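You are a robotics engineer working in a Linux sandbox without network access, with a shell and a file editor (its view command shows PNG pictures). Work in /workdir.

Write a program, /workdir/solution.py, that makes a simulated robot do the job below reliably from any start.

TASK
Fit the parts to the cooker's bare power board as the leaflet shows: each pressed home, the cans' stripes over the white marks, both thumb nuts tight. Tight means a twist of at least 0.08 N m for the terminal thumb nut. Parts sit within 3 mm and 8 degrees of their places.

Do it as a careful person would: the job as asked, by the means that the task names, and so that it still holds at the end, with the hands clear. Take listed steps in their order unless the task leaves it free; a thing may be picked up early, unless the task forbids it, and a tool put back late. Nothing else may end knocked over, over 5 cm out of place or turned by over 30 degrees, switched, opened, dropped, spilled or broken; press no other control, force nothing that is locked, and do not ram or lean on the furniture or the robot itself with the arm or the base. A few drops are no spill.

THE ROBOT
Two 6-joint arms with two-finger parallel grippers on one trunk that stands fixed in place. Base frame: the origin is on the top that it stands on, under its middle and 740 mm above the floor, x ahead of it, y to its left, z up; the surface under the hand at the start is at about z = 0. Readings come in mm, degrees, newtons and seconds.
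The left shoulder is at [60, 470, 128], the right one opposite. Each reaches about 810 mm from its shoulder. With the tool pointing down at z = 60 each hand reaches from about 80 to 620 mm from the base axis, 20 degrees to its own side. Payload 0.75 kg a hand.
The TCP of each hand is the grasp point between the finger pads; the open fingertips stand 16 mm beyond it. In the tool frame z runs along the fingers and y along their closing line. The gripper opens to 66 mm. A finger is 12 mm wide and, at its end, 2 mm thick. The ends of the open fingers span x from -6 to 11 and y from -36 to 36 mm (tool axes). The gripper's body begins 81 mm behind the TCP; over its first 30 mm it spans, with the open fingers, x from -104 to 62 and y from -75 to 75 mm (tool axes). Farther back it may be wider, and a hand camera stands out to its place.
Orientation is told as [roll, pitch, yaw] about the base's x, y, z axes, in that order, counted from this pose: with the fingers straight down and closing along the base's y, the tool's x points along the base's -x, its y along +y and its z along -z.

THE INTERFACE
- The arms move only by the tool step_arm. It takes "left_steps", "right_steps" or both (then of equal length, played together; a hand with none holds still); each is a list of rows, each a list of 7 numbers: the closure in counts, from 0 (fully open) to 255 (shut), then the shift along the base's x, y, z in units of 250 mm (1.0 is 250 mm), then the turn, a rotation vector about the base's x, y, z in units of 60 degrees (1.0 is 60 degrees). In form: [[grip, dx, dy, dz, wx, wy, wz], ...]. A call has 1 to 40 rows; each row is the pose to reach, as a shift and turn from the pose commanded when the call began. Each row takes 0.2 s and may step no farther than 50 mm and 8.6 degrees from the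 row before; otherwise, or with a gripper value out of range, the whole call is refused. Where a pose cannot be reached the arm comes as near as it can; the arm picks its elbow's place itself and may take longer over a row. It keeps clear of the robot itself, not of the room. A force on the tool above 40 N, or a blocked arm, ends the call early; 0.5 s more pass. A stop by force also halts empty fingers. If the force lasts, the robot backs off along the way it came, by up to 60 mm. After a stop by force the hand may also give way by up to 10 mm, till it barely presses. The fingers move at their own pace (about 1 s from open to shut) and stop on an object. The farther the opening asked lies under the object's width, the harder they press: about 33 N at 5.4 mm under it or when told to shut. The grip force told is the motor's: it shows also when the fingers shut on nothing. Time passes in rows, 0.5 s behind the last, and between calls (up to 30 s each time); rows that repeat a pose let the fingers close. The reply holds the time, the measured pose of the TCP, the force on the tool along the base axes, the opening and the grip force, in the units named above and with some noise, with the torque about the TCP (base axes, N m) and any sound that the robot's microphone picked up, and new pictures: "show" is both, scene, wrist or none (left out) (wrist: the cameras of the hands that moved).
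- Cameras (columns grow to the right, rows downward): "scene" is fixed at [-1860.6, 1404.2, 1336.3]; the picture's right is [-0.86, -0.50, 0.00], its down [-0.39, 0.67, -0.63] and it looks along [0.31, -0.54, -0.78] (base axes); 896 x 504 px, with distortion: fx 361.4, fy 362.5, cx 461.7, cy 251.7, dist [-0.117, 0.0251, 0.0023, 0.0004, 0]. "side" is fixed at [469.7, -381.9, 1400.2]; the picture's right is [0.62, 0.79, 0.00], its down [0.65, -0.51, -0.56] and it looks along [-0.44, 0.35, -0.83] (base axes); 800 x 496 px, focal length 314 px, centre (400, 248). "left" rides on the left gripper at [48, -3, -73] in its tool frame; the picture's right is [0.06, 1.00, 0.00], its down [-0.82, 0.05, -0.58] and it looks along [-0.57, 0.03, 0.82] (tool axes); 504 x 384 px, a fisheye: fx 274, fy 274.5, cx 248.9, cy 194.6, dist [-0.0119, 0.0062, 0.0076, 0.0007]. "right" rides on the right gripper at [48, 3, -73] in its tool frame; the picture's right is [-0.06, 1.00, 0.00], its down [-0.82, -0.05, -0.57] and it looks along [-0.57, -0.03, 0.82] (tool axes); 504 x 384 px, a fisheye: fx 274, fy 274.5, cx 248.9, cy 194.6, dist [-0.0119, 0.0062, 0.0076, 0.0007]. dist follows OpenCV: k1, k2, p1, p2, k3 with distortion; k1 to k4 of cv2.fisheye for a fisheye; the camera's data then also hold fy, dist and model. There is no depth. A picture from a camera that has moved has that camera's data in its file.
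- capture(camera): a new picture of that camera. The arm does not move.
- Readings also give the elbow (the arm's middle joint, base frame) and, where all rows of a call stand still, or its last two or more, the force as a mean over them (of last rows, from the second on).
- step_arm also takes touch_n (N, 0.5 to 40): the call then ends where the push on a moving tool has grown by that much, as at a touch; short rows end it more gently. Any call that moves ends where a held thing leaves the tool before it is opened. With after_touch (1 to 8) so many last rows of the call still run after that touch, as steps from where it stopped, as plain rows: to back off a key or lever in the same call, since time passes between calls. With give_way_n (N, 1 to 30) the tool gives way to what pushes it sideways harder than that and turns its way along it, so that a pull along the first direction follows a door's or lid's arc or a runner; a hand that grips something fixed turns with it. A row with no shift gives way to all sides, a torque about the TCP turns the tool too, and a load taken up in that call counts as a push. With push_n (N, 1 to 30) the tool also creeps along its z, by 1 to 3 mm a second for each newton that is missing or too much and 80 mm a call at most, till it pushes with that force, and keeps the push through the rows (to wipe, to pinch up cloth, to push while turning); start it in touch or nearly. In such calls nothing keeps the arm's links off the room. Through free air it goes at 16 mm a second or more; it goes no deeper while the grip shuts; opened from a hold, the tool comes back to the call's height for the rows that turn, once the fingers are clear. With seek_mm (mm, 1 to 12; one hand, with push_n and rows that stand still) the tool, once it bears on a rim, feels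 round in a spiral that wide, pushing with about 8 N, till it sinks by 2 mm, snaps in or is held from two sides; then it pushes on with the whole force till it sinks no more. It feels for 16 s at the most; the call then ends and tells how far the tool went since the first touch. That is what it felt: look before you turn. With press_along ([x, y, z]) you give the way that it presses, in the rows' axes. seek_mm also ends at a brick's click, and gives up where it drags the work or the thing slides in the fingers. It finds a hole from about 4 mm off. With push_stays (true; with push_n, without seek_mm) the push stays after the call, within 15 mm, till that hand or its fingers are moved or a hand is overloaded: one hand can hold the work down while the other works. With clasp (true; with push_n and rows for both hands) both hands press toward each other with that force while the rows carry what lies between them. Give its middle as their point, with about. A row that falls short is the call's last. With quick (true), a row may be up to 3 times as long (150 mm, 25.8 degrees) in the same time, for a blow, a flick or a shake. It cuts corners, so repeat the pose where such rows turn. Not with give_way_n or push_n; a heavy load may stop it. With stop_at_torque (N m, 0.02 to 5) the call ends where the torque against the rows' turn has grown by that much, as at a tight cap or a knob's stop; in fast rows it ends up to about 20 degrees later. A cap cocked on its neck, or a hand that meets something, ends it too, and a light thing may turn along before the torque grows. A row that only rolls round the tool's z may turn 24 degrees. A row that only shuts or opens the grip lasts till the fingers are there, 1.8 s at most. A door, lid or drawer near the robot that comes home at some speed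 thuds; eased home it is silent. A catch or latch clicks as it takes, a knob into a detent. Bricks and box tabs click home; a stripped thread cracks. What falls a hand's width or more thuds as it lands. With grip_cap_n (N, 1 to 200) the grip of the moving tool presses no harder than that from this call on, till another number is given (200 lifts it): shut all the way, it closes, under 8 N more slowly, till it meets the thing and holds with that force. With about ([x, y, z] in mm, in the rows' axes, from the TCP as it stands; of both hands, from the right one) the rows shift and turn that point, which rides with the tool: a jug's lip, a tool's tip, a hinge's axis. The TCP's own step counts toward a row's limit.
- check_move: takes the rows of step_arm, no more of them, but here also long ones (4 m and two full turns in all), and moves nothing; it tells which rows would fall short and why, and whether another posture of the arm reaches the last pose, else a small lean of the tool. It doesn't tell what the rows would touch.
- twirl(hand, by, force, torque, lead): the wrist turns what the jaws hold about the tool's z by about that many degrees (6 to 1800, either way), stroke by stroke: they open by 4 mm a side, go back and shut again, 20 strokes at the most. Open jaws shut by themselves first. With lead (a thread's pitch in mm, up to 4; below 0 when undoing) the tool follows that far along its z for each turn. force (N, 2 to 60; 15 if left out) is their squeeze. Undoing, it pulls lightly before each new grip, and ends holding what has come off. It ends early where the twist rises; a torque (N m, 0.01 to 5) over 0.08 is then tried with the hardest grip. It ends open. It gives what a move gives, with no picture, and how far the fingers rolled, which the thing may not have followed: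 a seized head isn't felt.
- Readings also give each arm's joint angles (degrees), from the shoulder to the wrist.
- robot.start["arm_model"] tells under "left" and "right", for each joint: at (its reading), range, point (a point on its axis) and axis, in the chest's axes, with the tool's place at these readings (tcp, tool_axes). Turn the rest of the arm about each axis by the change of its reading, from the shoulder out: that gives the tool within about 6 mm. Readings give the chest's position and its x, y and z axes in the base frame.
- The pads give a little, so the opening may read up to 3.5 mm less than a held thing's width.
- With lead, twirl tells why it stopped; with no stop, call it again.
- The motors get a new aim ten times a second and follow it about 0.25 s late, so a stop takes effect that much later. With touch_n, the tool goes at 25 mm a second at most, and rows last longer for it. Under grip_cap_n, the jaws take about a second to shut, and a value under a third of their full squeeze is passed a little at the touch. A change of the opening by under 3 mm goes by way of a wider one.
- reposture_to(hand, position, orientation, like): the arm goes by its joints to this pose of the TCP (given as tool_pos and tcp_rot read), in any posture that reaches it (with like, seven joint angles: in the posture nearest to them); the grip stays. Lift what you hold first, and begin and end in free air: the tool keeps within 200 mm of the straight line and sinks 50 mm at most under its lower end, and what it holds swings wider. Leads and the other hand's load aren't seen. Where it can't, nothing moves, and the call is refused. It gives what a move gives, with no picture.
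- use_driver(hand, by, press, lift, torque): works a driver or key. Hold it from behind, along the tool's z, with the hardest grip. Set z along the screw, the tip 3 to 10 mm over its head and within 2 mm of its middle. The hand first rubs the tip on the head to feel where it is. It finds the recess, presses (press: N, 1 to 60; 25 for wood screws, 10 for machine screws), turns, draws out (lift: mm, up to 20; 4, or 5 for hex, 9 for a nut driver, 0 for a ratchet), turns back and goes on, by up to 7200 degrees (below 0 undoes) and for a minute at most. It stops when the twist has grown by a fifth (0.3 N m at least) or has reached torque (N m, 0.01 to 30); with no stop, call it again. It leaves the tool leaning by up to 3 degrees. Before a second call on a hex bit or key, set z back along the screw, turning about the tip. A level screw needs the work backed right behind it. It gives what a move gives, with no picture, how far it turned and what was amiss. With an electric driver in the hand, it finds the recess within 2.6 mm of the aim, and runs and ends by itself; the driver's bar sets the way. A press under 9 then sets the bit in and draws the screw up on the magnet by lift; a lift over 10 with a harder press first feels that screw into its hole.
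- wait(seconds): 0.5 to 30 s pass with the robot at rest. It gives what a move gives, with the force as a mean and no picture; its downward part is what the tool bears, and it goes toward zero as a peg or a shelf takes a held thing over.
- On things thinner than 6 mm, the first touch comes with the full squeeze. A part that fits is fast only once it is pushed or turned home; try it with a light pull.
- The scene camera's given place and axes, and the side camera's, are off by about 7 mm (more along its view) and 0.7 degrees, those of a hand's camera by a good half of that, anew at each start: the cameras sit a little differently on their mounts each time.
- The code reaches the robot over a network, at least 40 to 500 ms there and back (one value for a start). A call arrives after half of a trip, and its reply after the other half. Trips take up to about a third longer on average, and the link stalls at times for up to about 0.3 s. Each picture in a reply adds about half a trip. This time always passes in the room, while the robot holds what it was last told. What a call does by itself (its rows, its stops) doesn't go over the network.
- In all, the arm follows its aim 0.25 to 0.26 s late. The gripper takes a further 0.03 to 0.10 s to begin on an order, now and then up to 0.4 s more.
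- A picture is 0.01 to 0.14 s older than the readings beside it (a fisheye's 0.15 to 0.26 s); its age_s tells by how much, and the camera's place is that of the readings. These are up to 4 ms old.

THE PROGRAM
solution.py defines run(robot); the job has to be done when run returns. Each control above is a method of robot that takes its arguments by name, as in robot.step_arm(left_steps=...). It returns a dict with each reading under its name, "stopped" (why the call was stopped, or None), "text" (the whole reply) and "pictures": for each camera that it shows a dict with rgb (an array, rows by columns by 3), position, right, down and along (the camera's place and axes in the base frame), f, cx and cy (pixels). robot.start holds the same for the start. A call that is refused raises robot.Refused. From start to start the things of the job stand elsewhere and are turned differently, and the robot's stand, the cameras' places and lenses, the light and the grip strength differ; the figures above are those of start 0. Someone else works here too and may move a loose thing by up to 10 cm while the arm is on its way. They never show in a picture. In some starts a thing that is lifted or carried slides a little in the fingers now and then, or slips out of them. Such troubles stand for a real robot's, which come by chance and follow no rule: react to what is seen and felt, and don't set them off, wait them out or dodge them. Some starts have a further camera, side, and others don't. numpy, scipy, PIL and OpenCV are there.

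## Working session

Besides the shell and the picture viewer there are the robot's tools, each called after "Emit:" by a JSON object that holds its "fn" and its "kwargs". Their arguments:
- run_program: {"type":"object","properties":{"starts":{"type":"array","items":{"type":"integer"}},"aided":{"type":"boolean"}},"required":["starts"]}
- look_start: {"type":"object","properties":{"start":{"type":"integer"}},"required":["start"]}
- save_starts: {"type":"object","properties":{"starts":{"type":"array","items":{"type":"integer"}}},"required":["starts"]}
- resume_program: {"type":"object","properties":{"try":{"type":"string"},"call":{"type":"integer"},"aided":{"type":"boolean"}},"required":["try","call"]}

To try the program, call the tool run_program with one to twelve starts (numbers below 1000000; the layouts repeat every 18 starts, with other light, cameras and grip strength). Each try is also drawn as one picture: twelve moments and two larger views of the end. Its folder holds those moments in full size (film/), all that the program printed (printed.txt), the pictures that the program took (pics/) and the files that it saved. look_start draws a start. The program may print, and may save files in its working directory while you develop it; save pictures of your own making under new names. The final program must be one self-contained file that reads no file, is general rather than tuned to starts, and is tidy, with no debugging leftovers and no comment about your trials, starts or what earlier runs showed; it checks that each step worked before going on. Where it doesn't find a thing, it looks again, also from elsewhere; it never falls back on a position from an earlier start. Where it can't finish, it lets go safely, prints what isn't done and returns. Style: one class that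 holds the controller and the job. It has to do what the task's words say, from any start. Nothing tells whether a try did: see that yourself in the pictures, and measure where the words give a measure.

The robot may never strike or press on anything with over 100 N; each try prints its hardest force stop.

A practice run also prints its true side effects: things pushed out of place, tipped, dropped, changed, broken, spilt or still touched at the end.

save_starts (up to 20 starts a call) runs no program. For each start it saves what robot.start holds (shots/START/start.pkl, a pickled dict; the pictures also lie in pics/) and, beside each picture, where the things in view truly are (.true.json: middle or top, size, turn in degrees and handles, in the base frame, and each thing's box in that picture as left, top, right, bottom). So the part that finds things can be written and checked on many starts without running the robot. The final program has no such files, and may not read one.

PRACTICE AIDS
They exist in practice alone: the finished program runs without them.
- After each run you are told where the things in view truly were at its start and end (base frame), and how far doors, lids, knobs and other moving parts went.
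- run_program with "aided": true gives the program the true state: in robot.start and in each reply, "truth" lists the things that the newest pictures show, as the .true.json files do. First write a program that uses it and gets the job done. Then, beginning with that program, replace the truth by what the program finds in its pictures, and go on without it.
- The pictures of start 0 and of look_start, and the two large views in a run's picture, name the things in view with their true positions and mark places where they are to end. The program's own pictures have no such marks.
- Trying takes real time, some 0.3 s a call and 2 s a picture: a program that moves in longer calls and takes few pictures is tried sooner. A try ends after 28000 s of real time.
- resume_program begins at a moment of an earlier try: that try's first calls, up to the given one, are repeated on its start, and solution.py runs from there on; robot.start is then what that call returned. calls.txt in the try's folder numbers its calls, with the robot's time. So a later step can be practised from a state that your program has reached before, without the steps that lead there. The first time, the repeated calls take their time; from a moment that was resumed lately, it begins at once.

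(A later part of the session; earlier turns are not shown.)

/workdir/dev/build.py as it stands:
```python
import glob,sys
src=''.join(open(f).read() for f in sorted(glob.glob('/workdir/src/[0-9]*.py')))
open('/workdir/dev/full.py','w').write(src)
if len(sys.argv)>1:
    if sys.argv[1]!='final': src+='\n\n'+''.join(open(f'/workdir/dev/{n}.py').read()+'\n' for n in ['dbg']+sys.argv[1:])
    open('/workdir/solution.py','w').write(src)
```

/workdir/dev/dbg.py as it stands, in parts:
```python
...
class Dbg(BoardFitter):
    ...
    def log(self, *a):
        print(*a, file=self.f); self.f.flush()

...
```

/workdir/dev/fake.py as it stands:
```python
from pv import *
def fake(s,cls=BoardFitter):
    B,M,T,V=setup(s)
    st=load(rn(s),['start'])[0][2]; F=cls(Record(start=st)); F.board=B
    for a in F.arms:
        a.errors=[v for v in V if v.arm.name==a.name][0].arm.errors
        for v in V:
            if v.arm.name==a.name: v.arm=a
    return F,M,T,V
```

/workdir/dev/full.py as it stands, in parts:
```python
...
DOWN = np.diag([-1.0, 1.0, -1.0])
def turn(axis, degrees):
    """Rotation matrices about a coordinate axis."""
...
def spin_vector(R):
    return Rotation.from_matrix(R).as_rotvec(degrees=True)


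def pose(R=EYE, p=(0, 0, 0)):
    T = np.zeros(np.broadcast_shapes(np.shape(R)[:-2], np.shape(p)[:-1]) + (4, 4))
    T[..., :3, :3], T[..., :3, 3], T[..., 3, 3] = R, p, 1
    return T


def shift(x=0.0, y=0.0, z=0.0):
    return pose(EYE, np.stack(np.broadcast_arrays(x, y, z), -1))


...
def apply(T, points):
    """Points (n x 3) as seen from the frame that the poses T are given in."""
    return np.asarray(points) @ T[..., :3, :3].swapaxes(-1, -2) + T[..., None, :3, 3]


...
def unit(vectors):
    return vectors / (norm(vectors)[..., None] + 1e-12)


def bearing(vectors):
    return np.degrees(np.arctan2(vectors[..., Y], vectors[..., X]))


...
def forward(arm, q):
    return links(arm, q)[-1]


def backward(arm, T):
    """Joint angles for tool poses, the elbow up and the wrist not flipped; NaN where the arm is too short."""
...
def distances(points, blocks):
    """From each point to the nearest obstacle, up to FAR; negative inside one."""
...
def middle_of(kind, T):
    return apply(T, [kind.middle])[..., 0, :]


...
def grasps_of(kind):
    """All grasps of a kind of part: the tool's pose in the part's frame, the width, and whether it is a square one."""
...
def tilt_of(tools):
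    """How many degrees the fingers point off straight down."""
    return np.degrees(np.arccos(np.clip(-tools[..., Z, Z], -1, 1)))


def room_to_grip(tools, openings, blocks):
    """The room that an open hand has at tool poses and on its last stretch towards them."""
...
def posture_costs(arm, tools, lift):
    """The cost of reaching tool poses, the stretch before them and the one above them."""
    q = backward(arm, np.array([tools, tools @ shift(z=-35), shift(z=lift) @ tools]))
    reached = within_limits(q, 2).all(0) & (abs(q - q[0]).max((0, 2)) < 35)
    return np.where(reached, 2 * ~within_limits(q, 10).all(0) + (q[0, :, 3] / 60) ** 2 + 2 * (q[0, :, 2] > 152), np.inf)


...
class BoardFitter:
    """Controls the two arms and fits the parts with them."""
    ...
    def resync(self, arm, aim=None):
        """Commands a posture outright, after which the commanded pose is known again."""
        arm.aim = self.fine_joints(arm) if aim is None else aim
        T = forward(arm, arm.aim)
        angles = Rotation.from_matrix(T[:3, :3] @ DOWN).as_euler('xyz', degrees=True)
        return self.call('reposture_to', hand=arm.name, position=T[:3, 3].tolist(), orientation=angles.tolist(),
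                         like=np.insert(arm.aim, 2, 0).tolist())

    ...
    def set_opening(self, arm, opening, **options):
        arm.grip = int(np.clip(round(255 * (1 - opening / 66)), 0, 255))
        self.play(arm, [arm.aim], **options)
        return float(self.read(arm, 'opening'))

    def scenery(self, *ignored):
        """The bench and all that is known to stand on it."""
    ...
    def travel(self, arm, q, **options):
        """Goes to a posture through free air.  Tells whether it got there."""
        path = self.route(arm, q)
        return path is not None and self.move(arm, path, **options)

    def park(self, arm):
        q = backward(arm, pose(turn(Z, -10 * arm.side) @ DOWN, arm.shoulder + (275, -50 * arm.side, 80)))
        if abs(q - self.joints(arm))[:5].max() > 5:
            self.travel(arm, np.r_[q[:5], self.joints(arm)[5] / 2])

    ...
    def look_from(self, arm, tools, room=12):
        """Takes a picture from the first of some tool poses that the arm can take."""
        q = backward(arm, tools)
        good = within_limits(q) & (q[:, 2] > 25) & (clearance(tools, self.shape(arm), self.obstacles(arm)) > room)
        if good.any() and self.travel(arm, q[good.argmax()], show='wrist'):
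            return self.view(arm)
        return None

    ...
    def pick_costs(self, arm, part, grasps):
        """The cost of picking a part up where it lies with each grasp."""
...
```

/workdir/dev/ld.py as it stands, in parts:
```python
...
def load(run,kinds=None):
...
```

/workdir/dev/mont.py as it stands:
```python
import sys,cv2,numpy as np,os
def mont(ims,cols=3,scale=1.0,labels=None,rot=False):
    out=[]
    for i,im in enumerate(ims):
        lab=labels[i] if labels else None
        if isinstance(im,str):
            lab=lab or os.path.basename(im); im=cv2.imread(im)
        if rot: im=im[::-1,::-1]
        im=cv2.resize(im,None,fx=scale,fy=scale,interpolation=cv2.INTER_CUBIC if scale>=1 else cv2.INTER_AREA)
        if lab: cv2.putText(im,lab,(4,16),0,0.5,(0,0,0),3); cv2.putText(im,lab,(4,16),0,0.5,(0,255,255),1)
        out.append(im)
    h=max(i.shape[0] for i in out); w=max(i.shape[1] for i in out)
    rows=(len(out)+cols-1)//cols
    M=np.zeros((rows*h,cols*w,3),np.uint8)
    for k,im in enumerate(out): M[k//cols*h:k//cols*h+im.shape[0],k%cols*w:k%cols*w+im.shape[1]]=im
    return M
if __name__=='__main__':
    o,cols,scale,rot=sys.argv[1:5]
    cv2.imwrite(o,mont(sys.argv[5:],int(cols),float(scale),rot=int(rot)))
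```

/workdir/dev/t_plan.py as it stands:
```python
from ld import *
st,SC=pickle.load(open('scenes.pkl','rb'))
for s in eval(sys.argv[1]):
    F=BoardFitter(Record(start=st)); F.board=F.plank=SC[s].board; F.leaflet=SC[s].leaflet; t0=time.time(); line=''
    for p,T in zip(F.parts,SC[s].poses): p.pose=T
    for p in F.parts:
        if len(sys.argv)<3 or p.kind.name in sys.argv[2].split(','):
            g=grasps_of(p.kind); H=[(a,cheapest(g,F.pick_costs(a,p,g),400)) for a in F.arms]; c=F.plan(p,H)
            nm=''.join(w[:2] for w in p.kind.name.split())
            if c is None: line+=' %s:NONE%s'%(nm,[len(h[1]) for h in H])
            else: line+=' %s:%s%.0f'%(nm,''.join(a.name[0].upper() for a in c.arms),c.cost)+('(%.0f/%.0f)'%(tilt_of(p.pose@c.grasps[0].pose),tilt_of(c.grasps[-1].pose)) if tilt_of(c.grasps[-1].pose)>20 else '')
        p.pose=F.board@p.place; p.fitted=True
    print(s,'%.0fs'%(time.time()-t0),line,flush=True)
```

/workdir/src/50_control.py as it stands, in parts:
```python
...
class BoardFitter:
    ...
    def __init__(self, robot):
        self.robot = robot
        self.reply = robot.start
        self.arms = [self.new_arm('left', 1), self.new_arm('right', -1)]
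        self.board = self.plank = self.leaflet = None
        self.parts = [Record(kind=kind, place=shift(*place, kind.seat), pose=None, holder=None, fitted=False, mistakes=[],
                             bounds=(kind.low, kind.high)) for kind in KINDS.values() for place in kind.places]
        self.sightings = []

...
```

```bash
cd /workdir; sed -i 's/fitted=False, mistakes=\[\],$/fitted=False, mistakes=[], failures=[],/' src/50_control.py; cd dev; python3 build.py; (python3 t_plan.py "range(20,29)" > p1.txt 2>&1 & python3 t_plan.py "range(29,38)" > p2.txt 2>&1; wait); cat p1.txt p2.txt; cat e3.py
```

```text
20 13s  re:R0 tr:R0 hesi:NONE[0, 0] cl:NONE[4, 7] cl:NONE[6, 6] nu:L0 nu:R0 va:L0 fu:L0 tr:L1 bu:NONE[0, 0] blca:NONE[0, 0] blca:NONE[0, 0] brca:RL11 yebo:RL12 blbo:L9(61/30) blbo:R9(44/45) ch:RL11
21 13s  re:R0 tr:R0 hesi:L8 cl:NONE[0, 1] cl:NONE[0, 0] nu:L0 nu:R0 va:L0 fu:L0 tr:L0 bu:LR24 blca:RL15 blca:LR13 brca:RL12 yebo:RL10 blbo:LR11 blbo:RL11 ch:RL11
22 12s  re:R0 tr:R0 hesi:NONE[0, 0] cl:NONE[1, 1] cl:NONE[0, 0] nu:L0 nu:R0 va:L0 fu:L0 tr:NONE[0, 0] bu:LR36(45/30) blca:LR14 blca:LR12 brca:LR16 yebo:RL10 blbo:LR11 blbo:RL11 ch:RL10
23 10s  re:R0 tr:R1 hesi:L5 cl:NONE[6, 12] cl:NONE[7, 9] nu:L1 nu:R0 va:L0 fu:L0 tr:L0 bu:R0 blca:RL13 blca:LR12 brca:RL11 yebo:RL11 blbo:LR11 blbo:RL10 ch:NONE[6, 0]
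24 11s  re:R0 tr:R0 hesi:NONE[0, 0] cl:NONE[4, 7] cl:NONE[5, 8] nu:L1 nu:R0 va:L0 fu:L0 tr:LR18 bu:LR24 blca:RL11 blca:LR16 brca:RL11 yebo:NONE[0, 0] blbo:LR10 blbo:R9(48/45) ch:NONE[0, 0]
25 11s  re:R0 tr:R1 hesi:NONE[0, 0] cl:NONE[6, 12] cl:NONE[8, 9] nu:L5 nu:R1 va:L0 fu:L0 tr:L0 bu:L1 blca:LR11 blca:LR12 brca:RL11 yebo:LR14(29/30) blbo:L8(28/45) blbo:R4(30/30) ch:RL10
26 10s  re:R0 tr:R0 hesi:L5 cl:NONE[5, 7] cl:NONE[5, 7] nu:L0 nu:R0 va:L0 fu:L0 tr:LR12 bu:RL25 blca:RL11 blca:L0 brca:RLR26 yebo:RL10 blbo:LR11 blbo:LR12 ch:RL15(22/30)
27 10s  re:R0 tr:R0 hesi:L5 cl:NONE[5, 12] cl:NONE[6, 13] nu:L4(30/30) nu:R0 va:L0 fu:L0 tr:L0 bu:L1 blca:RL12 blca:LR12 brca:RL11 yebo:RL10 blbo:LR10 blbo:LR12 ch:RL10
28 9s  re:R0 tr:R0 hesi:L4 cl:NONE[4, 7] cl:NONE[5, 8] nu:L1 nu:R0 va:L0 fu:L0 tr:L0 bu:L4 blca:NONE[0, 0] blca:LR11 brca:RL11 yebo:RL10 blbo:L4(25/30) blbo:R3 ch:RL11
29 11s  re:R0 tr:R0 hesi:L5 cl:NONE[4, 7] cl:NONE[5, 8] nu:L1 nu:L1 va:L0 fu:L0 tr:L0 bu:LR25 blca:R0 blca:LR20 brca:RL11 yebo:R9(59/30) blbo:LR11 blbo:LR11 ch:RL10
30 11s  re:R0 tr:R0 hesi:L5 cl:NONE[1, 3] cl:NONE[0, 1] nu:L1 nu:R0 va:L0 fu:L8(30/30) tr:L0 bu:L0 blca:RL20 blca:NONE[0, 0] brca:NONE[0, 0] yebo:NONE[0, 0] blbo:LR10 blbo:R3 ch:RL11
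31 9s  re:R0 tr:R1 hesi:LR16 cl:NONE[1, 3] cl:NONE[1, 3] nu:R6 nu:R0 va:L0 fu:NONE[0, 0] tr:L0 bu:L1 blca:RL11 blca:LR12 brca:RL11 yebo:RL10 blbo:L11(49/30) blbo:R9(60/30) ch:RL10
32 9s  re:R0 tr:R0 hesi:L4 cl:NONE[1, 4] cl:NONE[1, 2] nu:L1 nu:R0 va:L0 fu:L8(30/30) tr:L0 bu:LR20 blca:RL11 blca:LR13 brca:R4(28/30) yebo:RL10 blbo:RL10 blbo:RL10 ch:RL10
33 8s  re:R0 tr:R0 hesi:L4 cl:NONE[4, 7] cl:NONE[4, 8] nu:L1 nu:R0 va:L0 fu:R0 tr:L0 bu:L0 blca:RL18 blca:LR19 brca:RL11 yebo:RL10 blbo:LR10 blbo:RL11 ch:NONE[0, 0]
34 8s  re:R0 tr:R0 hesi:RLR36 cl:NONE[6, 12] cl:NONE[9, 9] nu:L1 nu:R0 va:L0 fu:L0 tr:L1 bu:LR21 blca:RL23 blca:RL14 brca:RL12 yebo:LR11 blbo:LR11 blbo:RL10 ch:RLR35(33/30)
35 9s  re:R0 tr:R0 hesi:L5 cl:NONE[4, 7] cl:NONE[6, 6] nu:L0 nu:R0 va:L0 fu:L0 tr:NONE[0, 0] bu:LR22 blca:NONE[0, 0] blca:LR15 brca:RL14 yebo:RL10 blbo:LR11 blbo:LR11 ch:RL11
36 9s  re:R0 tr:R0 hesi:LRL27 cl:NONE[4, 7] cl:NONE[5, 8] nu:L1 nu:R0 va:L0 fu:L0 tr:R0 bu:RL24 blca:RL12 blca:RLR33 brca:NONE[0, 0] yebo:RL13 blbo:LR10 blbo:R9(44/45) ch:R7(41/30)
37 9s  re:R0 tr:R0 hesi:LRL28 cl:NONE[0, 1] cl:NONE[0, 0] nu:L0 nu:R0 va:L0 fu:L0 tr:L0 bu:LR21 blca:RL12 blca:LR11 brca:RL11 yebo:RL10 blbo:LR11 blbo:R3 ch:RL12
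class E(Dbg):
    def call(self, control, **k):
        o = super().call(control, **k)
        for t in o.get('truth') or []:
            if not any(u['name'] == t['name'] and norm(np.subtract(u['centre'], t['centre'])) < 8 for u in self.T): self.T.append(t)
        return o
    def meeting(self, a, b, rel):
        R = Rotation.random(3000, random_state=1).as_matrix()
        T = np.vstack([pose(R, (x, y, z)) for x in (220, 280) for y in (-70, 0, 70) for z in (150, 190)])
        qa, qb = backward(a, T), backward(b, T @ rel)
        ok = within_limits(qa, 10) & within_limits(qb, 10) & (abs(qa[:, 4]) > 25) & (abs(qb[:, 4]) > 25)
        T, qa, qb = T[ok], qa[ok], qb[ok]
        cost = abs(qa[:, 3]) + abs(qb[:, 3]) + 50 * (T @ rel)[:, 2, 2] + 100 * np.maximum(T[:, 2, 2], 0) + np.maximum(qb[:, 2] - 120, 0) * 2
        i = cost.argmin(); self.log('meet', T[i][:3, 3], qa[i], qb[i]); return qa[i], qb[i]
    def handover(self):
        A, B = self.arms[::-1]; Bd = self.board; self.park(B); self.tag = 'hand'
        G = pose(DOWN, (0, 0, 17)) @ pose(EYE, -PAD); T = Bd @ shift(235, -85, 21) @ G
        if not within_limits(backward(A, T), 10).all(): G = pose(turn(Z, 180)) @ G
        T = Bd @ shift(235, -85, 21) @ G
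        self.travel(A, backward(A, shift(z=40) @ T)); self.set_opening(A, 20)
        self.slide(A, T, pace=15); self.settle(A, backward(A, T)); self.set_opening(A, 0)
        G = inverse(Bd @ shift(235, -85, 21)) @ self.tool(A); self.log('G', G[:3, 3]); G[1, 3] = 0
        self.slide(A, shift(z=15) @ T, pace=5); self.slide(A, shift(z=70) @ T, show='wrist'); self.view(A)
        H = pose(turn(X, 90) @ turn(Z, 90) @ DOWN, (0, 0, 5)) @ pose(EYE, -PAD)
        qa, qb = self.meeting(A, B, inverse(G) @ H)
        self.travel(A, qa); P = self.tool(A) @ inverse(G)
        self.travel(B, backward(B, P @ H @ shift(z=-50)), show='wrist'); self.view(B); self.set_opening(B, 34)
        self.slide(B, P @ H @ shift(z=-15), pace=10, show='wrist'); self.view(B)
        self.slide(B, P @ H, pace=5); self.settle(B, self.line(B, self.joints(B), P @ H)[-1]); self.view(B); self.view(A)
        self.log('H', (inverse(P) @ self.tool(B))[:3, 3], H[:3, 3])
        self.set_opening(B, 0); self.view(B); self.set_opening(A, 9); self.view(B)
        self.slide(A, self.tool(A) @ shift(z=-40), pace=8, show='wrist'); self.view(A); self.view(B)
    def main(self):
        self.T = []
        for a in self.arms: self.resync(a)
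        s = int(os.getcwd().split('start')[-1])
        for a in self.arms:
            self.tag = 'cal'; self.calibrate(a); self.tag = 'survey'; self.survey_views(a)
        self.log(self.adjust(), [a.errors for a in self.arms]); self.plank = self.board
        self.dump('cal', Record(board=self.board, errors={a.name: a.errors for a in self.arms})); self.dump('truth', self.T)
        names = 'transistor rectifier sink capacitor choke varistor buzzer transformer nut'.split()
        todo = []
        for t in self.T:
            if any(n in t['name'] for n in names):
                r = norm(t['size']) / 2; c = np.array(t['centre']); h = t['foot_top_z'][1] - c[2]
                p = Record(pose=pose(EYE, c), kind=Record(low=(-r, -r, -h), high=(r, r, h)), t=t, r=r); self.parts.append(p)
                if s % 3 == 0 or not any(n in t['name'] for n in ('transistor', 'rectifier', 'varistor')): todo.append((t['name'], c, r, p))
        if s % 3 == 0:
            for n, p in (('post0', (85, 10, 56)), ('post1', (85, -44, 56)), ('fclip', (-73, -51, 50)), ('fuse', (-50, -120, 25)), ('clip0', (20, -119, 27)), ('clip1', (70, -119, 27))):
                todo.append((n, apply(self.board, [p])[0], 15, None))
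        for n, c, r, p in sorted(todo, key=lambda t: t[1][1]):
            self.tag = 'part:%s:%d,%d,%d' % (n, *c); self.close_views(self.arms[int(c[1] < 0)], c, r, p)
        if s in (31, 32, 34): self.handover()
def run(robot): E(robot).main()
```

```bash
cd /workdir/dev; cat > t_none.py <<'E'
from ld import *
st,SC=pickle.load(open('scenes.pkl','rb'))
for s in eval(sys.argv[1]):
    F=BoardFitter(Record(start=st)); F.board=F.plank=SC[s].board; F.leaflet=SC[s].leaflet
    for p,T in zip(F.parts,SC[s].poses): p.pose=T
    for p in F.parts:
        g=grasps_of(p.kind)
        if min(F.pick_costs(a,p,g).min() for a in F.arms)>6:
            tools=p.pose@g.pose; out=[]
            for a in F.arms:
                ok=(tilt_of(tools)<65)&np.isfinite(posture_costs(a,tools,35))
                if ok.any():
                    sc=F.scenery(p); r=room_to_grip(tools[ok],g.width[ok]+5,sc); i=r.argmax()
                    w=min(sc,key=lambda b: room_to_grip(tools[ok][i:i+1],g.width[ok][i:i+1]+5,[b])[0])
                    out.append('%s n%d room %.1f tilt %.0f blk%s'%(a.name[0],ok.sum(),r[i],tilt_of(tools[ok][i]),(w.half*2).round().astype(int)))
            print(s,p.kind.name,middle_of(p.kind,p.pose).round(),'up',p.pose[2,:3].round(1),'low %.1f'%distances(apply(p.pose,p.kind.points),F.scenery(p)).min(),out)
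        p.pose=F.board@p.place; p.fitted=True
E
(python3 t_none.py "range(20,29)" > p1.txt 2>&1 & python3 t_none.py "range(29,38)" > p2.txt 2>&1; wait); cat p1.txt p2.txt; cat mk_scene.py
```

```text
20 heat sink [434. 128.  17.] up [-0.  -0.7 -0.7] low -1.9 ['l n114 room -5.4 tilt 46 blk[1050 1500   99]', 'r n59 room -5.4 tilt 46 blk[1050 1500   99]']
20 buzzer [161. 350.   6.] up [-0.3 -0.9 -0. ] low -1.5 ['l n269 room -2.2 tilt 11 blk[306 212  24]']
20 blue can [ 110. -268.    6.] up [-1. -0. -0.] low -0.3 ['l n13 room -5.4 tilt 44 blk[600 280  12]', 'r n291 room -0.8 tilt 1 blk[600 280  12]']
20 blue can [107. 159.   6.] up [-0.3  0.9  0. ] low -0.5 ['l n317 room -0.7 tilt 18 blk[600 280  12]', 'r n102 room -0.7 tilt 18 blk[600 280  12]']
21 clip [91. 14. 26.] up [0. 0. 1.] low -4.0 ['l n4 room -5.0 tilt 30 blk[ 50  50 900]', 'r n4 room -13.3 tilt 15 blk[ 50  50 900]']
22 heat sink [ 42. 156.  16.] up [ 0. -1.  0.] low 0.5 []
22 clip [94. 13. 26.] up [0. 0. 1.] low -4.0 ['l n5 room -5.7 tilt 30 blk[ 50  50 900]', 'r n4 room -9.7 tilt 15 blk[ 50  50 900]']
22 transformer [387. 104.   6.] up [ 0. -1. -0.] low -1.4 ['l n36 room -0.0 tilt 2 blk[36 14 32]']
24 heat sink [416.  43.  19.] up [ 0.2 -1.  -0.2] low -2.9 []
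24 yellow box [ 163. -331.   14.] up [-0.3  0.9  0.1] low 1.7 ['r n60 room -1.7 tilt 39 blk[306 212  24]']
24 choke [ 129. -266.   19.] up [-1.  -0.  -0.1] low 1.1 ['l n4 room -3.6 tilt 49 blk[122 220  11]', 'r n10 room -2.9 tilt 34 blk[122 220  11]']
25 heat sink [462.  84.  16.] up [ 0.  -1.  -0.1] low -0.6 []
28 blue can [430. -83.   3.] up [-0.3  1.   0.1] low -3.7 ['l n62 room -5.3 tilt 29 blk[1050 1500   99]', 'r n186 room -0.5 tilt 3 blk[1050 1500   99]']
29 blue can [219. 319.   5.] up [-0.6 -0.8 -0. ] low -1.5 ['l n293 room 0.0 tilt 7 blk[1050 1500   99]']
30 blue can [221. 293.   6.] up [-0.7  0.7 -0. ] low -0.7 ['l n327 room -1.0 tilt 45 blk[600 280  12]']
30 brown can [  88. -330.    9.] up [-0.3 -1.   0. ] low 0.6 ['r n268 room -0.9 tilt 20 blk[600 280  12]']
30 yellow box [  90. -301.    7.] up [0. 1. 0.] low -5.2 ['r n36 room -5.4 tilt 30 blk[600 280  12]']
31 fuse [ 95. -14.  26.] up [0. 0. 1.] low -2.2 ['l n10 room -9.0 tilt 30 blk[ 50  50 900]', 'r n8 room -6.9 tilt 30 blk[ 50  50 900]']
33 blue can [434.  99.   4.] up [-1.  -0.3  0. ] low -2.6 ['l n207 room 0.3 tilt 1 blk[1050 1500   99]', 'r n68 room -4.2 tilt 34 blk[1050 1500   99]']
33 choke [ 172. -337.    6.] up [ 1.  0. -0.] low -0.5 ['r n35 room -1.3 tilt 2 blk[600 280  12]']
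34 heat sink [463. 160.  22.] up [-0.1  0.5  0.9] low -0.1 ['r n12 room 1.2 tilt 57 blk[210 140  26]']
35 transformer [490. 253.   6.] up [ 0.  1. -0.] low -1.8 ['l n48 room -0.1 tilt 46 blk[1050 1500   99]']
35 blue can [ 291. -321.    4.] up [-0.6  0.8 -0. ] low -2.2 ['r n321 room -0.5 tilt 8 blk[1050 1500   99]']
36 blue can [ 221. -148.   18.] up [-0.7  0.7 -0. ] low -0.1 ['l n89 room -5.3 tilt 42 blk[12 14 29]', 'r n323 room 0.2 tilt 14 blk[600 280  12]']
36 brown can [447.   9.   5.] up [ 0.6 -0.8  0. ] low -3.3 ['l n125 room -0.9 tilt 15 blk[1050 1500   99]', 'r n107 room -0.9 tilt 17 blk[1050 1500   99]']
37 clip [92. 15. 25.] up [0. 0. 1.] low -4.0 ['l n5 room -3.7 tilt 30 blk[ 50  50 900]', 'r n4 room -11.7 tilt 15 blk[ 50  50 900]']
from fake import *
O=sum([pickle.load(open(f'/tmp/f{i}.pkl','rb')) for i in(0,1)],[]); SC={}
for s in range(20,38):
    F,M,T,V=fake(s); F.spot_parts=lambda *a:0; F.take_stock([v for v in V if v.tag=='survey']); B=F.board; P={}
    for x in O:
        if x.s==s: P.setdefault(x.name,[]).append(x.F)
    if s==30: P['yellow box']=[pose(turn(X,90),(90,-290,6.5))]
    for t in T:
        if kn(t['name'])=='nut': P.setdefault('nut',[]).append(pose(EYE,(*apply(M,[t['centre']])[0,:2],21)))
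    P['nut']=(P['nut']+[B@shift(-200,40,21)])[:2]
    for n,ps in {'transistor':[(235,-85,21)],'rectifier':[(175,25,21)],'varistor':[(-240,-30,21)],'clip':[(70,-119,19),(20,-119,19)],'fuse':[(-50,-120,21.6)]}.items(): P[n]=[B@shift(*p) for p in ps]
    SC[s]=Record(board=B,leaflet=F.leaflet,poses=[P[p.kind.name].pop(0) for p in F.parts])
st=load(rn(20),['start'])[0][2]
pickle.dump((st,SC),open('scenes.pkl','wb'))
```

```bash
cd /workdir/dev; cat > e4.py <<'E'
class E(Dbg):
    def main(self):
        for a in self.arms: self.resync(a)
        A = self.arms[0]; self.park(self.arms[1])
        T0 = pose(turn(Z, -90) @ DOWN, (150, 30, 150)); self.travel(A, backward(A, T0)); self.set_opening(A, 17)
        S = forward(A, A.aim); seen = set()
        for tilt in (0, 15, 30, 45, 55):
            for y in (-35, -15, 0, 15, 35):
                out = []
                for x in (50, 60, 70, 80, 90, 100, 110, 120):
                    T = pose(turn(Z, -90) @ turn(Y, -tilt) @ DOWN, (x, y, 45))
                    rows = [[A.grip, *((P[:3, 3] - S[:3, 3]) / 250), *(spin_vector(P[:3, :3] @ S[:3, :3].T) / 60)] for P in (shift(x=150 - x) @ T, T)]
                    o = self.robot.check_move(left_steps=rows); t = o['text']
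                    if len(seen) < 8 and t not in seen: seen.add(t); self.log(tilt, y, x, t)
                    out.append('%d:%s' % (x, 'X' if 'itself' in t or 'own' in t else len(t)))
                self.log('R', tilt, y, ' '.join(out))
        B = self.arms[1]
        self.travel(A, backward(A, pose(turn(Z, -90) @ DOWN, (140, 0, 130))))
        for p in ((100, -260, 230), (300, -160, 230)):
            d = unit(np.array([80, 0, 200.]) - p)
            R = turn(Z, bearing(d)) @ turn(Y, -np.arange(100, 50, -5)) @ DOWN
            self.look_from(B, pose(R, p))
def run(robot): E(robot).main()
E
python3 build.py e4
```

```text
(no output)
```

Emit:
{"fn": "run_program", "kwargs": {"starts": [21], "aided": true}}

```text
start 21: the program ran to its end; ended at 44 s after 208 calls; force stops 0; side effects: none; picture: runs/014_start21/film.png
truly, at the start (base frame, mm): power transistor middle [128.0, -200.0, 29.0], turned -90.0 degrees; bridge rectifier middle [238.0, -140.0, 29.0], turned -90.0 degrees; finned heat sink middle [208.0, 343.0, 21.0], turned 53.0 degrees; black box capacitor middle [306.0, -37.0, 24.0], turned 91.0 degrees; blue box capacitor middle [284.0, 321.0, 19.0], turned 179.0 degrees; ring choke middle [390.0, -49.0, 7.0], turned -116.0 degrees; yellow box capacitor middle [314.0, -320.0, 7.0], turned -161.0 degrees; disc varistor middle [183.0, 275.0, 27.0], turned -90.0 degrees; brown can capacitor middle [378.0, -139.0, 8.0], turned -142.0 degrees; small transformer middle [341.0, 178.0, 24.0], turned 91.0 degrees; blue can capacitor middle [294.0, 169.0, 18.0], turned -179.0 degrees; round buzzer middle [372.0, 142.0, 7.0], turned 179.0 degrees; terminal thumb nut middle [192.0, 232.0, 27.0], turned 82.0 degrees; terminal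 thumb nut middle [293.0, -218.0, 27.0], turned -115.0 degrees; circuit board holder middle [213.0, 35.0, 38.0], turned -90.0 degrees; power board leaflet middle [520.0, 42.0, 133.0], turned -93.0 degrees
truly, at the end (base frame, mm): bridge rectifier middle [238.0, -140.0, 29.0], turned -90.0 degrees; finned heat sink middle [208.0, 343.0, 21.0], turned 53.0 degrees; black box capacitor middle [306.0, -37.0, 24.0], turned 91.0 degrees; blue box capacitor middle [284.0, 321.0, 19.0], turned 179.0 degrees; ring choke middle [390.0, -49.0, 7.0], turned -116.0 degrees; yellow box capacitor middle [314.0, -320.0, 7.0], turned -161.0 degrees; disc varistor middle [183.0, 275.0, 27.0], turned -90.0 degrees; brown can capacitor middle [378.0, -139.0, 8.0], turned -142.0 degrees; small transformer middle [341.0, 178.0, 24.0], turned 91.0 degrees; blue can capacitor middle [294.0, 169.0, 18.0], turned -179.0 degrees; round buzzer middle [372.0, 142.0, 7.0], turned 179.0 degrees; spring clip middle [94.0, 15.0, 26.0], turned -90.0 degrees; spring clip middle [94.0, -35.0, 26.0], turned -90.0 degrees; terminal thumb nut middle [192.0, 232.0, 27.0], turned 82.0 degrees; terminal thumb nut middle [293.0, -218.0, 27.0], turned -115.0 degrees; ceramic fuse middle [93.0, 85.0, 25.0], turned -90.0 degrees
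```

```bash
cd /workdir/runs/014_start21; grep -v '^  #' log.txt | cut -c1-330 | head -50; ls pics
```

```text
0 -35 50 left hand would fall short: row 2 (row 2: the arm would meet the robot's body; short by 16.0 mm and 0.0 degrees; no clear posture reaches the last pose from here)
0 -35 60 left hand would fall short: row 2 (row 2: the arm would meet the robot's body; short by 7.0 mm and 0.0 degrees; no clear posture reaches the last pose from here)
0 -35 70 every row is in reach
R 0 -35 50:162 60:161 70:21 80:21 90:21 100:21 110:21 120:21
0 -15 50 left hand would fall short: row 2 (row 2: the arm would meet the robot's body; short by 36.0 mm and 0.0 degrees; no clear posture reaches the last pose from here)
0 -15 60 left hand would fall short: row 2 (row 2: the arm would meet the robot's body; short by 27.0 mm and 0.0 degrees; no clear posture reaches the last pose from here)
0 -15 70 left hand would fall short: row 2 (row 2: the arm would meet the robot's body; short by 18.0 mm and 0.0 degrees; no clear posture reaches the last pose from here; it does with the tool turned by [11.0, 11.0, 0.0] degrees about the base axes)
0 -15 80 left hand would fall short: row 2 (row 2: the arm would meet the robot's body; short by 7.0 mm and 0.0 degrees; no clear posture reaches the last pose from here; it does with the tool turned by [0.0, 15.0, 0.0] degrees about the base axes)
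R 0 -15 50:162 60:162 70:241 80:239 90:21 100:21 110:21 120:21
0 0 80 left hand would fall short: row 2 (row 2: the arm would meet the robot's body; short by 6.0 mm and 0.0 degrees; no clear posture reaches the last pose from here; it does with the tool turned by [0.0, 15.0, 0.0] degrees about the base axes)
R 0 0 50:162 60:162 70:162 80:239 90:21 100:21 110:21 120:21
R 0 15 50:162 60:162 70:240 80:239 90:21 100:21 110:21 120:21
R 0 35 50:162 60:162 70:240 80:21 90:21 100:21 110:21 120:21
R 15 -35 50:162 60:162 70:241 80:240 90:21 100:21 110:21 120:21
R 15 -15 50:162 60:162 70:242 80:240 90:21 100:21 110:21 120:21
R 15 0 50:162 60:162 70:162 80:240 90:21 100:21 110:21 120:21
R 15 15 50:162 60:162 70:241 80:21 90:21 100:21 110:21 120:21
R 15 35 50:162 60:161 70:21 80:21 90:21 100:21 110:21 120:21
R 30 -35 50:162 60:162 70:241 80:241 90:240 100:21 110:21 120:21
R 30 -15 50:162 60:162 70:243 80:240 90:21 100:21 110:21 120:21
R 30 0 50:162 60:162 70:161 80:21 90:21 100:21 110:21 120:21
R 30 15 50:162 60:162 70:21 80:21 90:21 100:21 110:21 120:21
R 30 35 50:162 60:161 70:21 80:21 90:21 100:21 110:21 120:21
R 45 -35 50:162 60:162 70:242 80:242 90:241 100:21 110:21 120:21
R 45 -15 50:175 60:175 70:255 80:172 90:172 100:172 110:172 120:172
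R 45 0 50:175 60:175 70:256 80:172 90:172 100:172 110:172 120:172
R 45 15 50:175 60:175 70:172 80:172 90:172 100:172 110:172 120:172
R 45 35 50:175 60:172 70:172 80:172 90:172 100:172 110:172 120:172
R 55 -35 50:177 60:177 70:257 80:256 90:256 100:174 110:174 120:174
R 55 -15 50:177 60:177 70:257 80:253 90:174 100:174 110:174 120:174
R 55 0 50:177 60:177 70:258 80:174 90:174 100:174 110:174 120:174
R 55 15 50:177 60:177 70:174 80:174 90:174 100:174 110:174 120:174
R 55 35 50:177 60:174 70:174 80:174 90:174 100:174 110:174 120:174
  view 0 right 
000_left.json
000_left.png
000_right.json
000_right.png
000_scene.json
000_scene.png
000_side.json
000_side.png
215_right.json
215_right.png
```

View /workdir/runs/014_start21/pics/215_right.png

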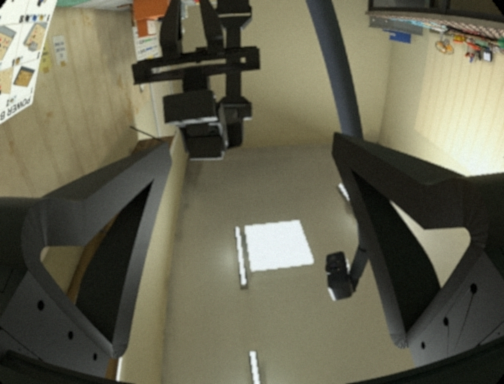

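```bash
cd /workdir/runs; cat */log.txt 2>/dev/null | grep -oE "(heard|stopped|out of reach|short|leant)[^|]*" | sed 's/[0-9.]\+/N/g' | sort | uniq -c | sort -rn | cut -c1-260 | head -12; cd ../dev; cat ld.py e2.py; python3 - <<'E'
from ld import *
import glob
for d in sorted(glob.glob('/workdir/runs/0*')):
    try:
        for k,t,x in load(d.split('/')[-1],['call']):
            if 'heard' in x[2]['text']: print(d,{a:b for a,b in x[2].items() if a not in('text','truth') and not a.startswith(('left','right','chest'))}); raise SystemExit
    except Exception as e: pass
E
```

```text
     13 stopped in row N (right hand): the force on the tool passed its limit at N N (the readings are from after the stop); the commanded pose is now the measured one
      9 heard: snap
      9 heard: pop
      4 short: row N (row N: the arm would meet the robot's body; short by N mm and N degrees; no clear posture reaches the last pose from here)
      4 leant on something, up to N N 
      3 stopped': None, 'text': 'taken', 'taken': ''}
      3 short: row N (row N: the arm would meet the robot's body; short by N mm and N degrees; no clear posture reaches the last pose from here; it does with the tool turned by [N, N, N] degrees about the base axes)
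      2 stopped in row N (right hand): the arm was blocked (upper arm on something outside); the commanded pose is now the measured one
      1 out of reach, approached as far as the arm can: row N (row N: the arm can't take that pose from this posture; short by N mm and N degrees) 
import os; os.environ['OPENBLAS_NUM_THREADS']='1'
import sys; sys.path.insert(0,'/workdir/dev')
from full import *
import pickle,time,glob
from mont import mont
np.set_printoptions(suppress=True,linewidth=200,precision=2)
def load(run,kinds=None):
    f=open(glob.glob(f'/workdir/runs/{run}/log.pkl')[0],'rb'); out=[]
    while 1:
        try: k,t,x=pickle.load(f)
        except Exception: break
        if kinds and k not in kinds: continue
        if k=='view':
            x=Record(**x); x.tag=t; x.free=np.unpackbits(x.free).reshape(384,504)
        out.append((k,t,x))
    return out
def views(run,tag=None): return [x for k,t,x in load(run,['view']) if tag is None or t.startswith(tag)]
def bgr(v): return np.ascontiguousarray(v.rgb[...,::-1])
ARM={h:Record(name=h,side=s,shoulder=np.array([60,470.*s,128]),sense=np.array([-s,1,1,-s,1,-s])) for h,s in(('left',1),('right',-1))}
def rn(s): return os.path.basename(sorted(glob.glob(f'/workdir/runs/01[023]_start{s}'))[0])
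def data(s):
    L=load(rn(s),['view','cal','truth']); cal=[x for k,t,x in L if k=='cal'][0]; T=[x for k,t,x in L if k=='truth'][0]; V=[x for k,t,x in L if k=='view']
    for v in V:
        v.arm.errors=cal.errors[v.arm.name]; v.mount=camera_mount(v.arm,v.arm.errors); v.pose=forward(v.arm,true_joints(v.arm,v.q,v.arm.errors))@v.mount
    return cal,T,V
def crop(v,c,half,res=.5):
    z=unit(c-v.pose[:3,3]); x=unit(np.cross(v.pose[:3,1],z)); y=np.cross(z,x)
    return sample(bgr(v),project(v,apply(pose(np.c_[x,y,z],c),grid((half,half),res))))
def groups(V):
    G={}
    for v in V:
        if v.tag.startswith('part'): G.setdefault(v.tag,[]).append(v)
    return [(t.split(':')[1],np.array(eval(t.split(':')[2]),float),vs) for t,vs in G.items()]
class E(Dbg):
    def hand(self):
        A, B = self.arms; self.calibrate(B); self.calibrate(A); self.log(self.adjust(), A.errors, B.errors)
        self.tag = 'hand'
        p = np.array([290, -70, 190.]); yaw = bearing(p - A.shoulder); d = turn(Z, yaw)[:, 0]
        q = backward(A, pose(turn(Z, yaw) @ turn(Y, -80) @ DOWN, p), True); self.log(q)
        self.travel(A, q)
        self.travel(B, backward(B, pose(turn(Z, yaw) @ turn(Y, 40) @ DOWN, p + 10 * d + [0, 0, 130])))
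        for r in (-90, -45, 0, 45, 90, 160):
            q[5] = r; self.play(A, [q] * 2); self.view(B)
    def contact(self, name, home, tries):
        a = self.arms[int(home[0] > 0)]; self.calibrate(a); self.log(self.adjust(), a.errors); self.tag = 'x'; B = self.plank = self.board; K = KINDS[name]
        G = pose(DOWN, (0, 0, K.size[2] - 8)) @ pose(EYE, -PAD); P = np.array([*K.places[0], 42])
        T = B @ shift(*home, 21) @ G
        if not within_limits(backward(a, np.array([T, B @ shift(*P) @ G])), 10).all(): G = pose(turn(Z, 180)) @ G
        T = B @ shift(*home, 21) @ G
        self.travel(a, backward(a, shift(z=40) @ T), show='wrist'); self.view(a); self.set_opening(a, 20)
        self.slide(a, T, pace=15); self.settle(a, backward(a, T))
        self.set_opening(a, 0); self.view(a); G = inverse(B @ shift(*home, 21)) @ self.tool(a); self.log('G', G[:3, 3]); G[1, 3] = 0
        self.slide(a, shift(z=15) @ T, pace=5); self.slide(a, shift(z=70) @ T, show='wrist'); self.view(a)
        for d in tries:
            p = P + [*d, 0] if len(d) == 2 else np.array(d, float)
            T = B @ shift(*p) @ G; self.log('TRY', d)
            self.travel(a, backward(a, shift(z=80 - p[2]) @ T)); self.slide(a, shift(z=11) @ T, pace=15); q = backward(a, shift(z=10) @ T); self.settle(a, q, .4)
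            for d in (4, 9, 14, 20, 28):
                dq = backward(a, shift(z=10 - d) @ T) - q
                ok = self.play(a, [self.rest_aim(a, q + dq) + FRICTION * np.clip(dq / .15, -1, 1)] * 3, pace=4, show='wrist' if d == 28 else 'none')
                Q = inverse(B @ shift(*(P if p[2] > 30 else p))) @ self.tool(a) @ inverse(G)
                self.log('DEPTH', d, Q[:3, 3], spin_vector(Q[:3, :3]), self.read(a, 'wrist_force'), self.fine_joints(a) - a.aim)
                if not ok: break
            self.view(a); self.log('TRUTH', [(apply(inverse(B), [t['centre']])[0], t['centre'], t['yaw'], t['tilt']) for t in self.reply['truth'] if name in t['name'] or 'holder' in t['name']])
            self.slide(a, shift(z=15) @ T, pace=5); self.slide(a, shift(z=80 - p[2]) @ T)
            if self.read(a, 'opening') < 1: break
        self.view(a)
    def main(self):
        for a in self.arms: self.resync(a)
        self.tag = 'cal'; s = int(os.getcwd().split('start')[-1])
        if s == 9: self.hand()
        if s == 0: self.contact('transistor', (235, -85), [(205, -60, 21), (0, -3), (0, -2), (0, -1.3), (0, -.7), (0, 0)])
        if s == 12: self.contact('rectifier', (175, 25), [(3, 0), (2, 0), (1.3, 0), (.7, 0), (0, 0)])
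def run(robot): E(robot).main()
/workdir/runs/009_start0 {'stopped': None, 'clock': 126.8, 'heard': 'snap', 'stops so far': '1, the hardest at 40 N'}
```

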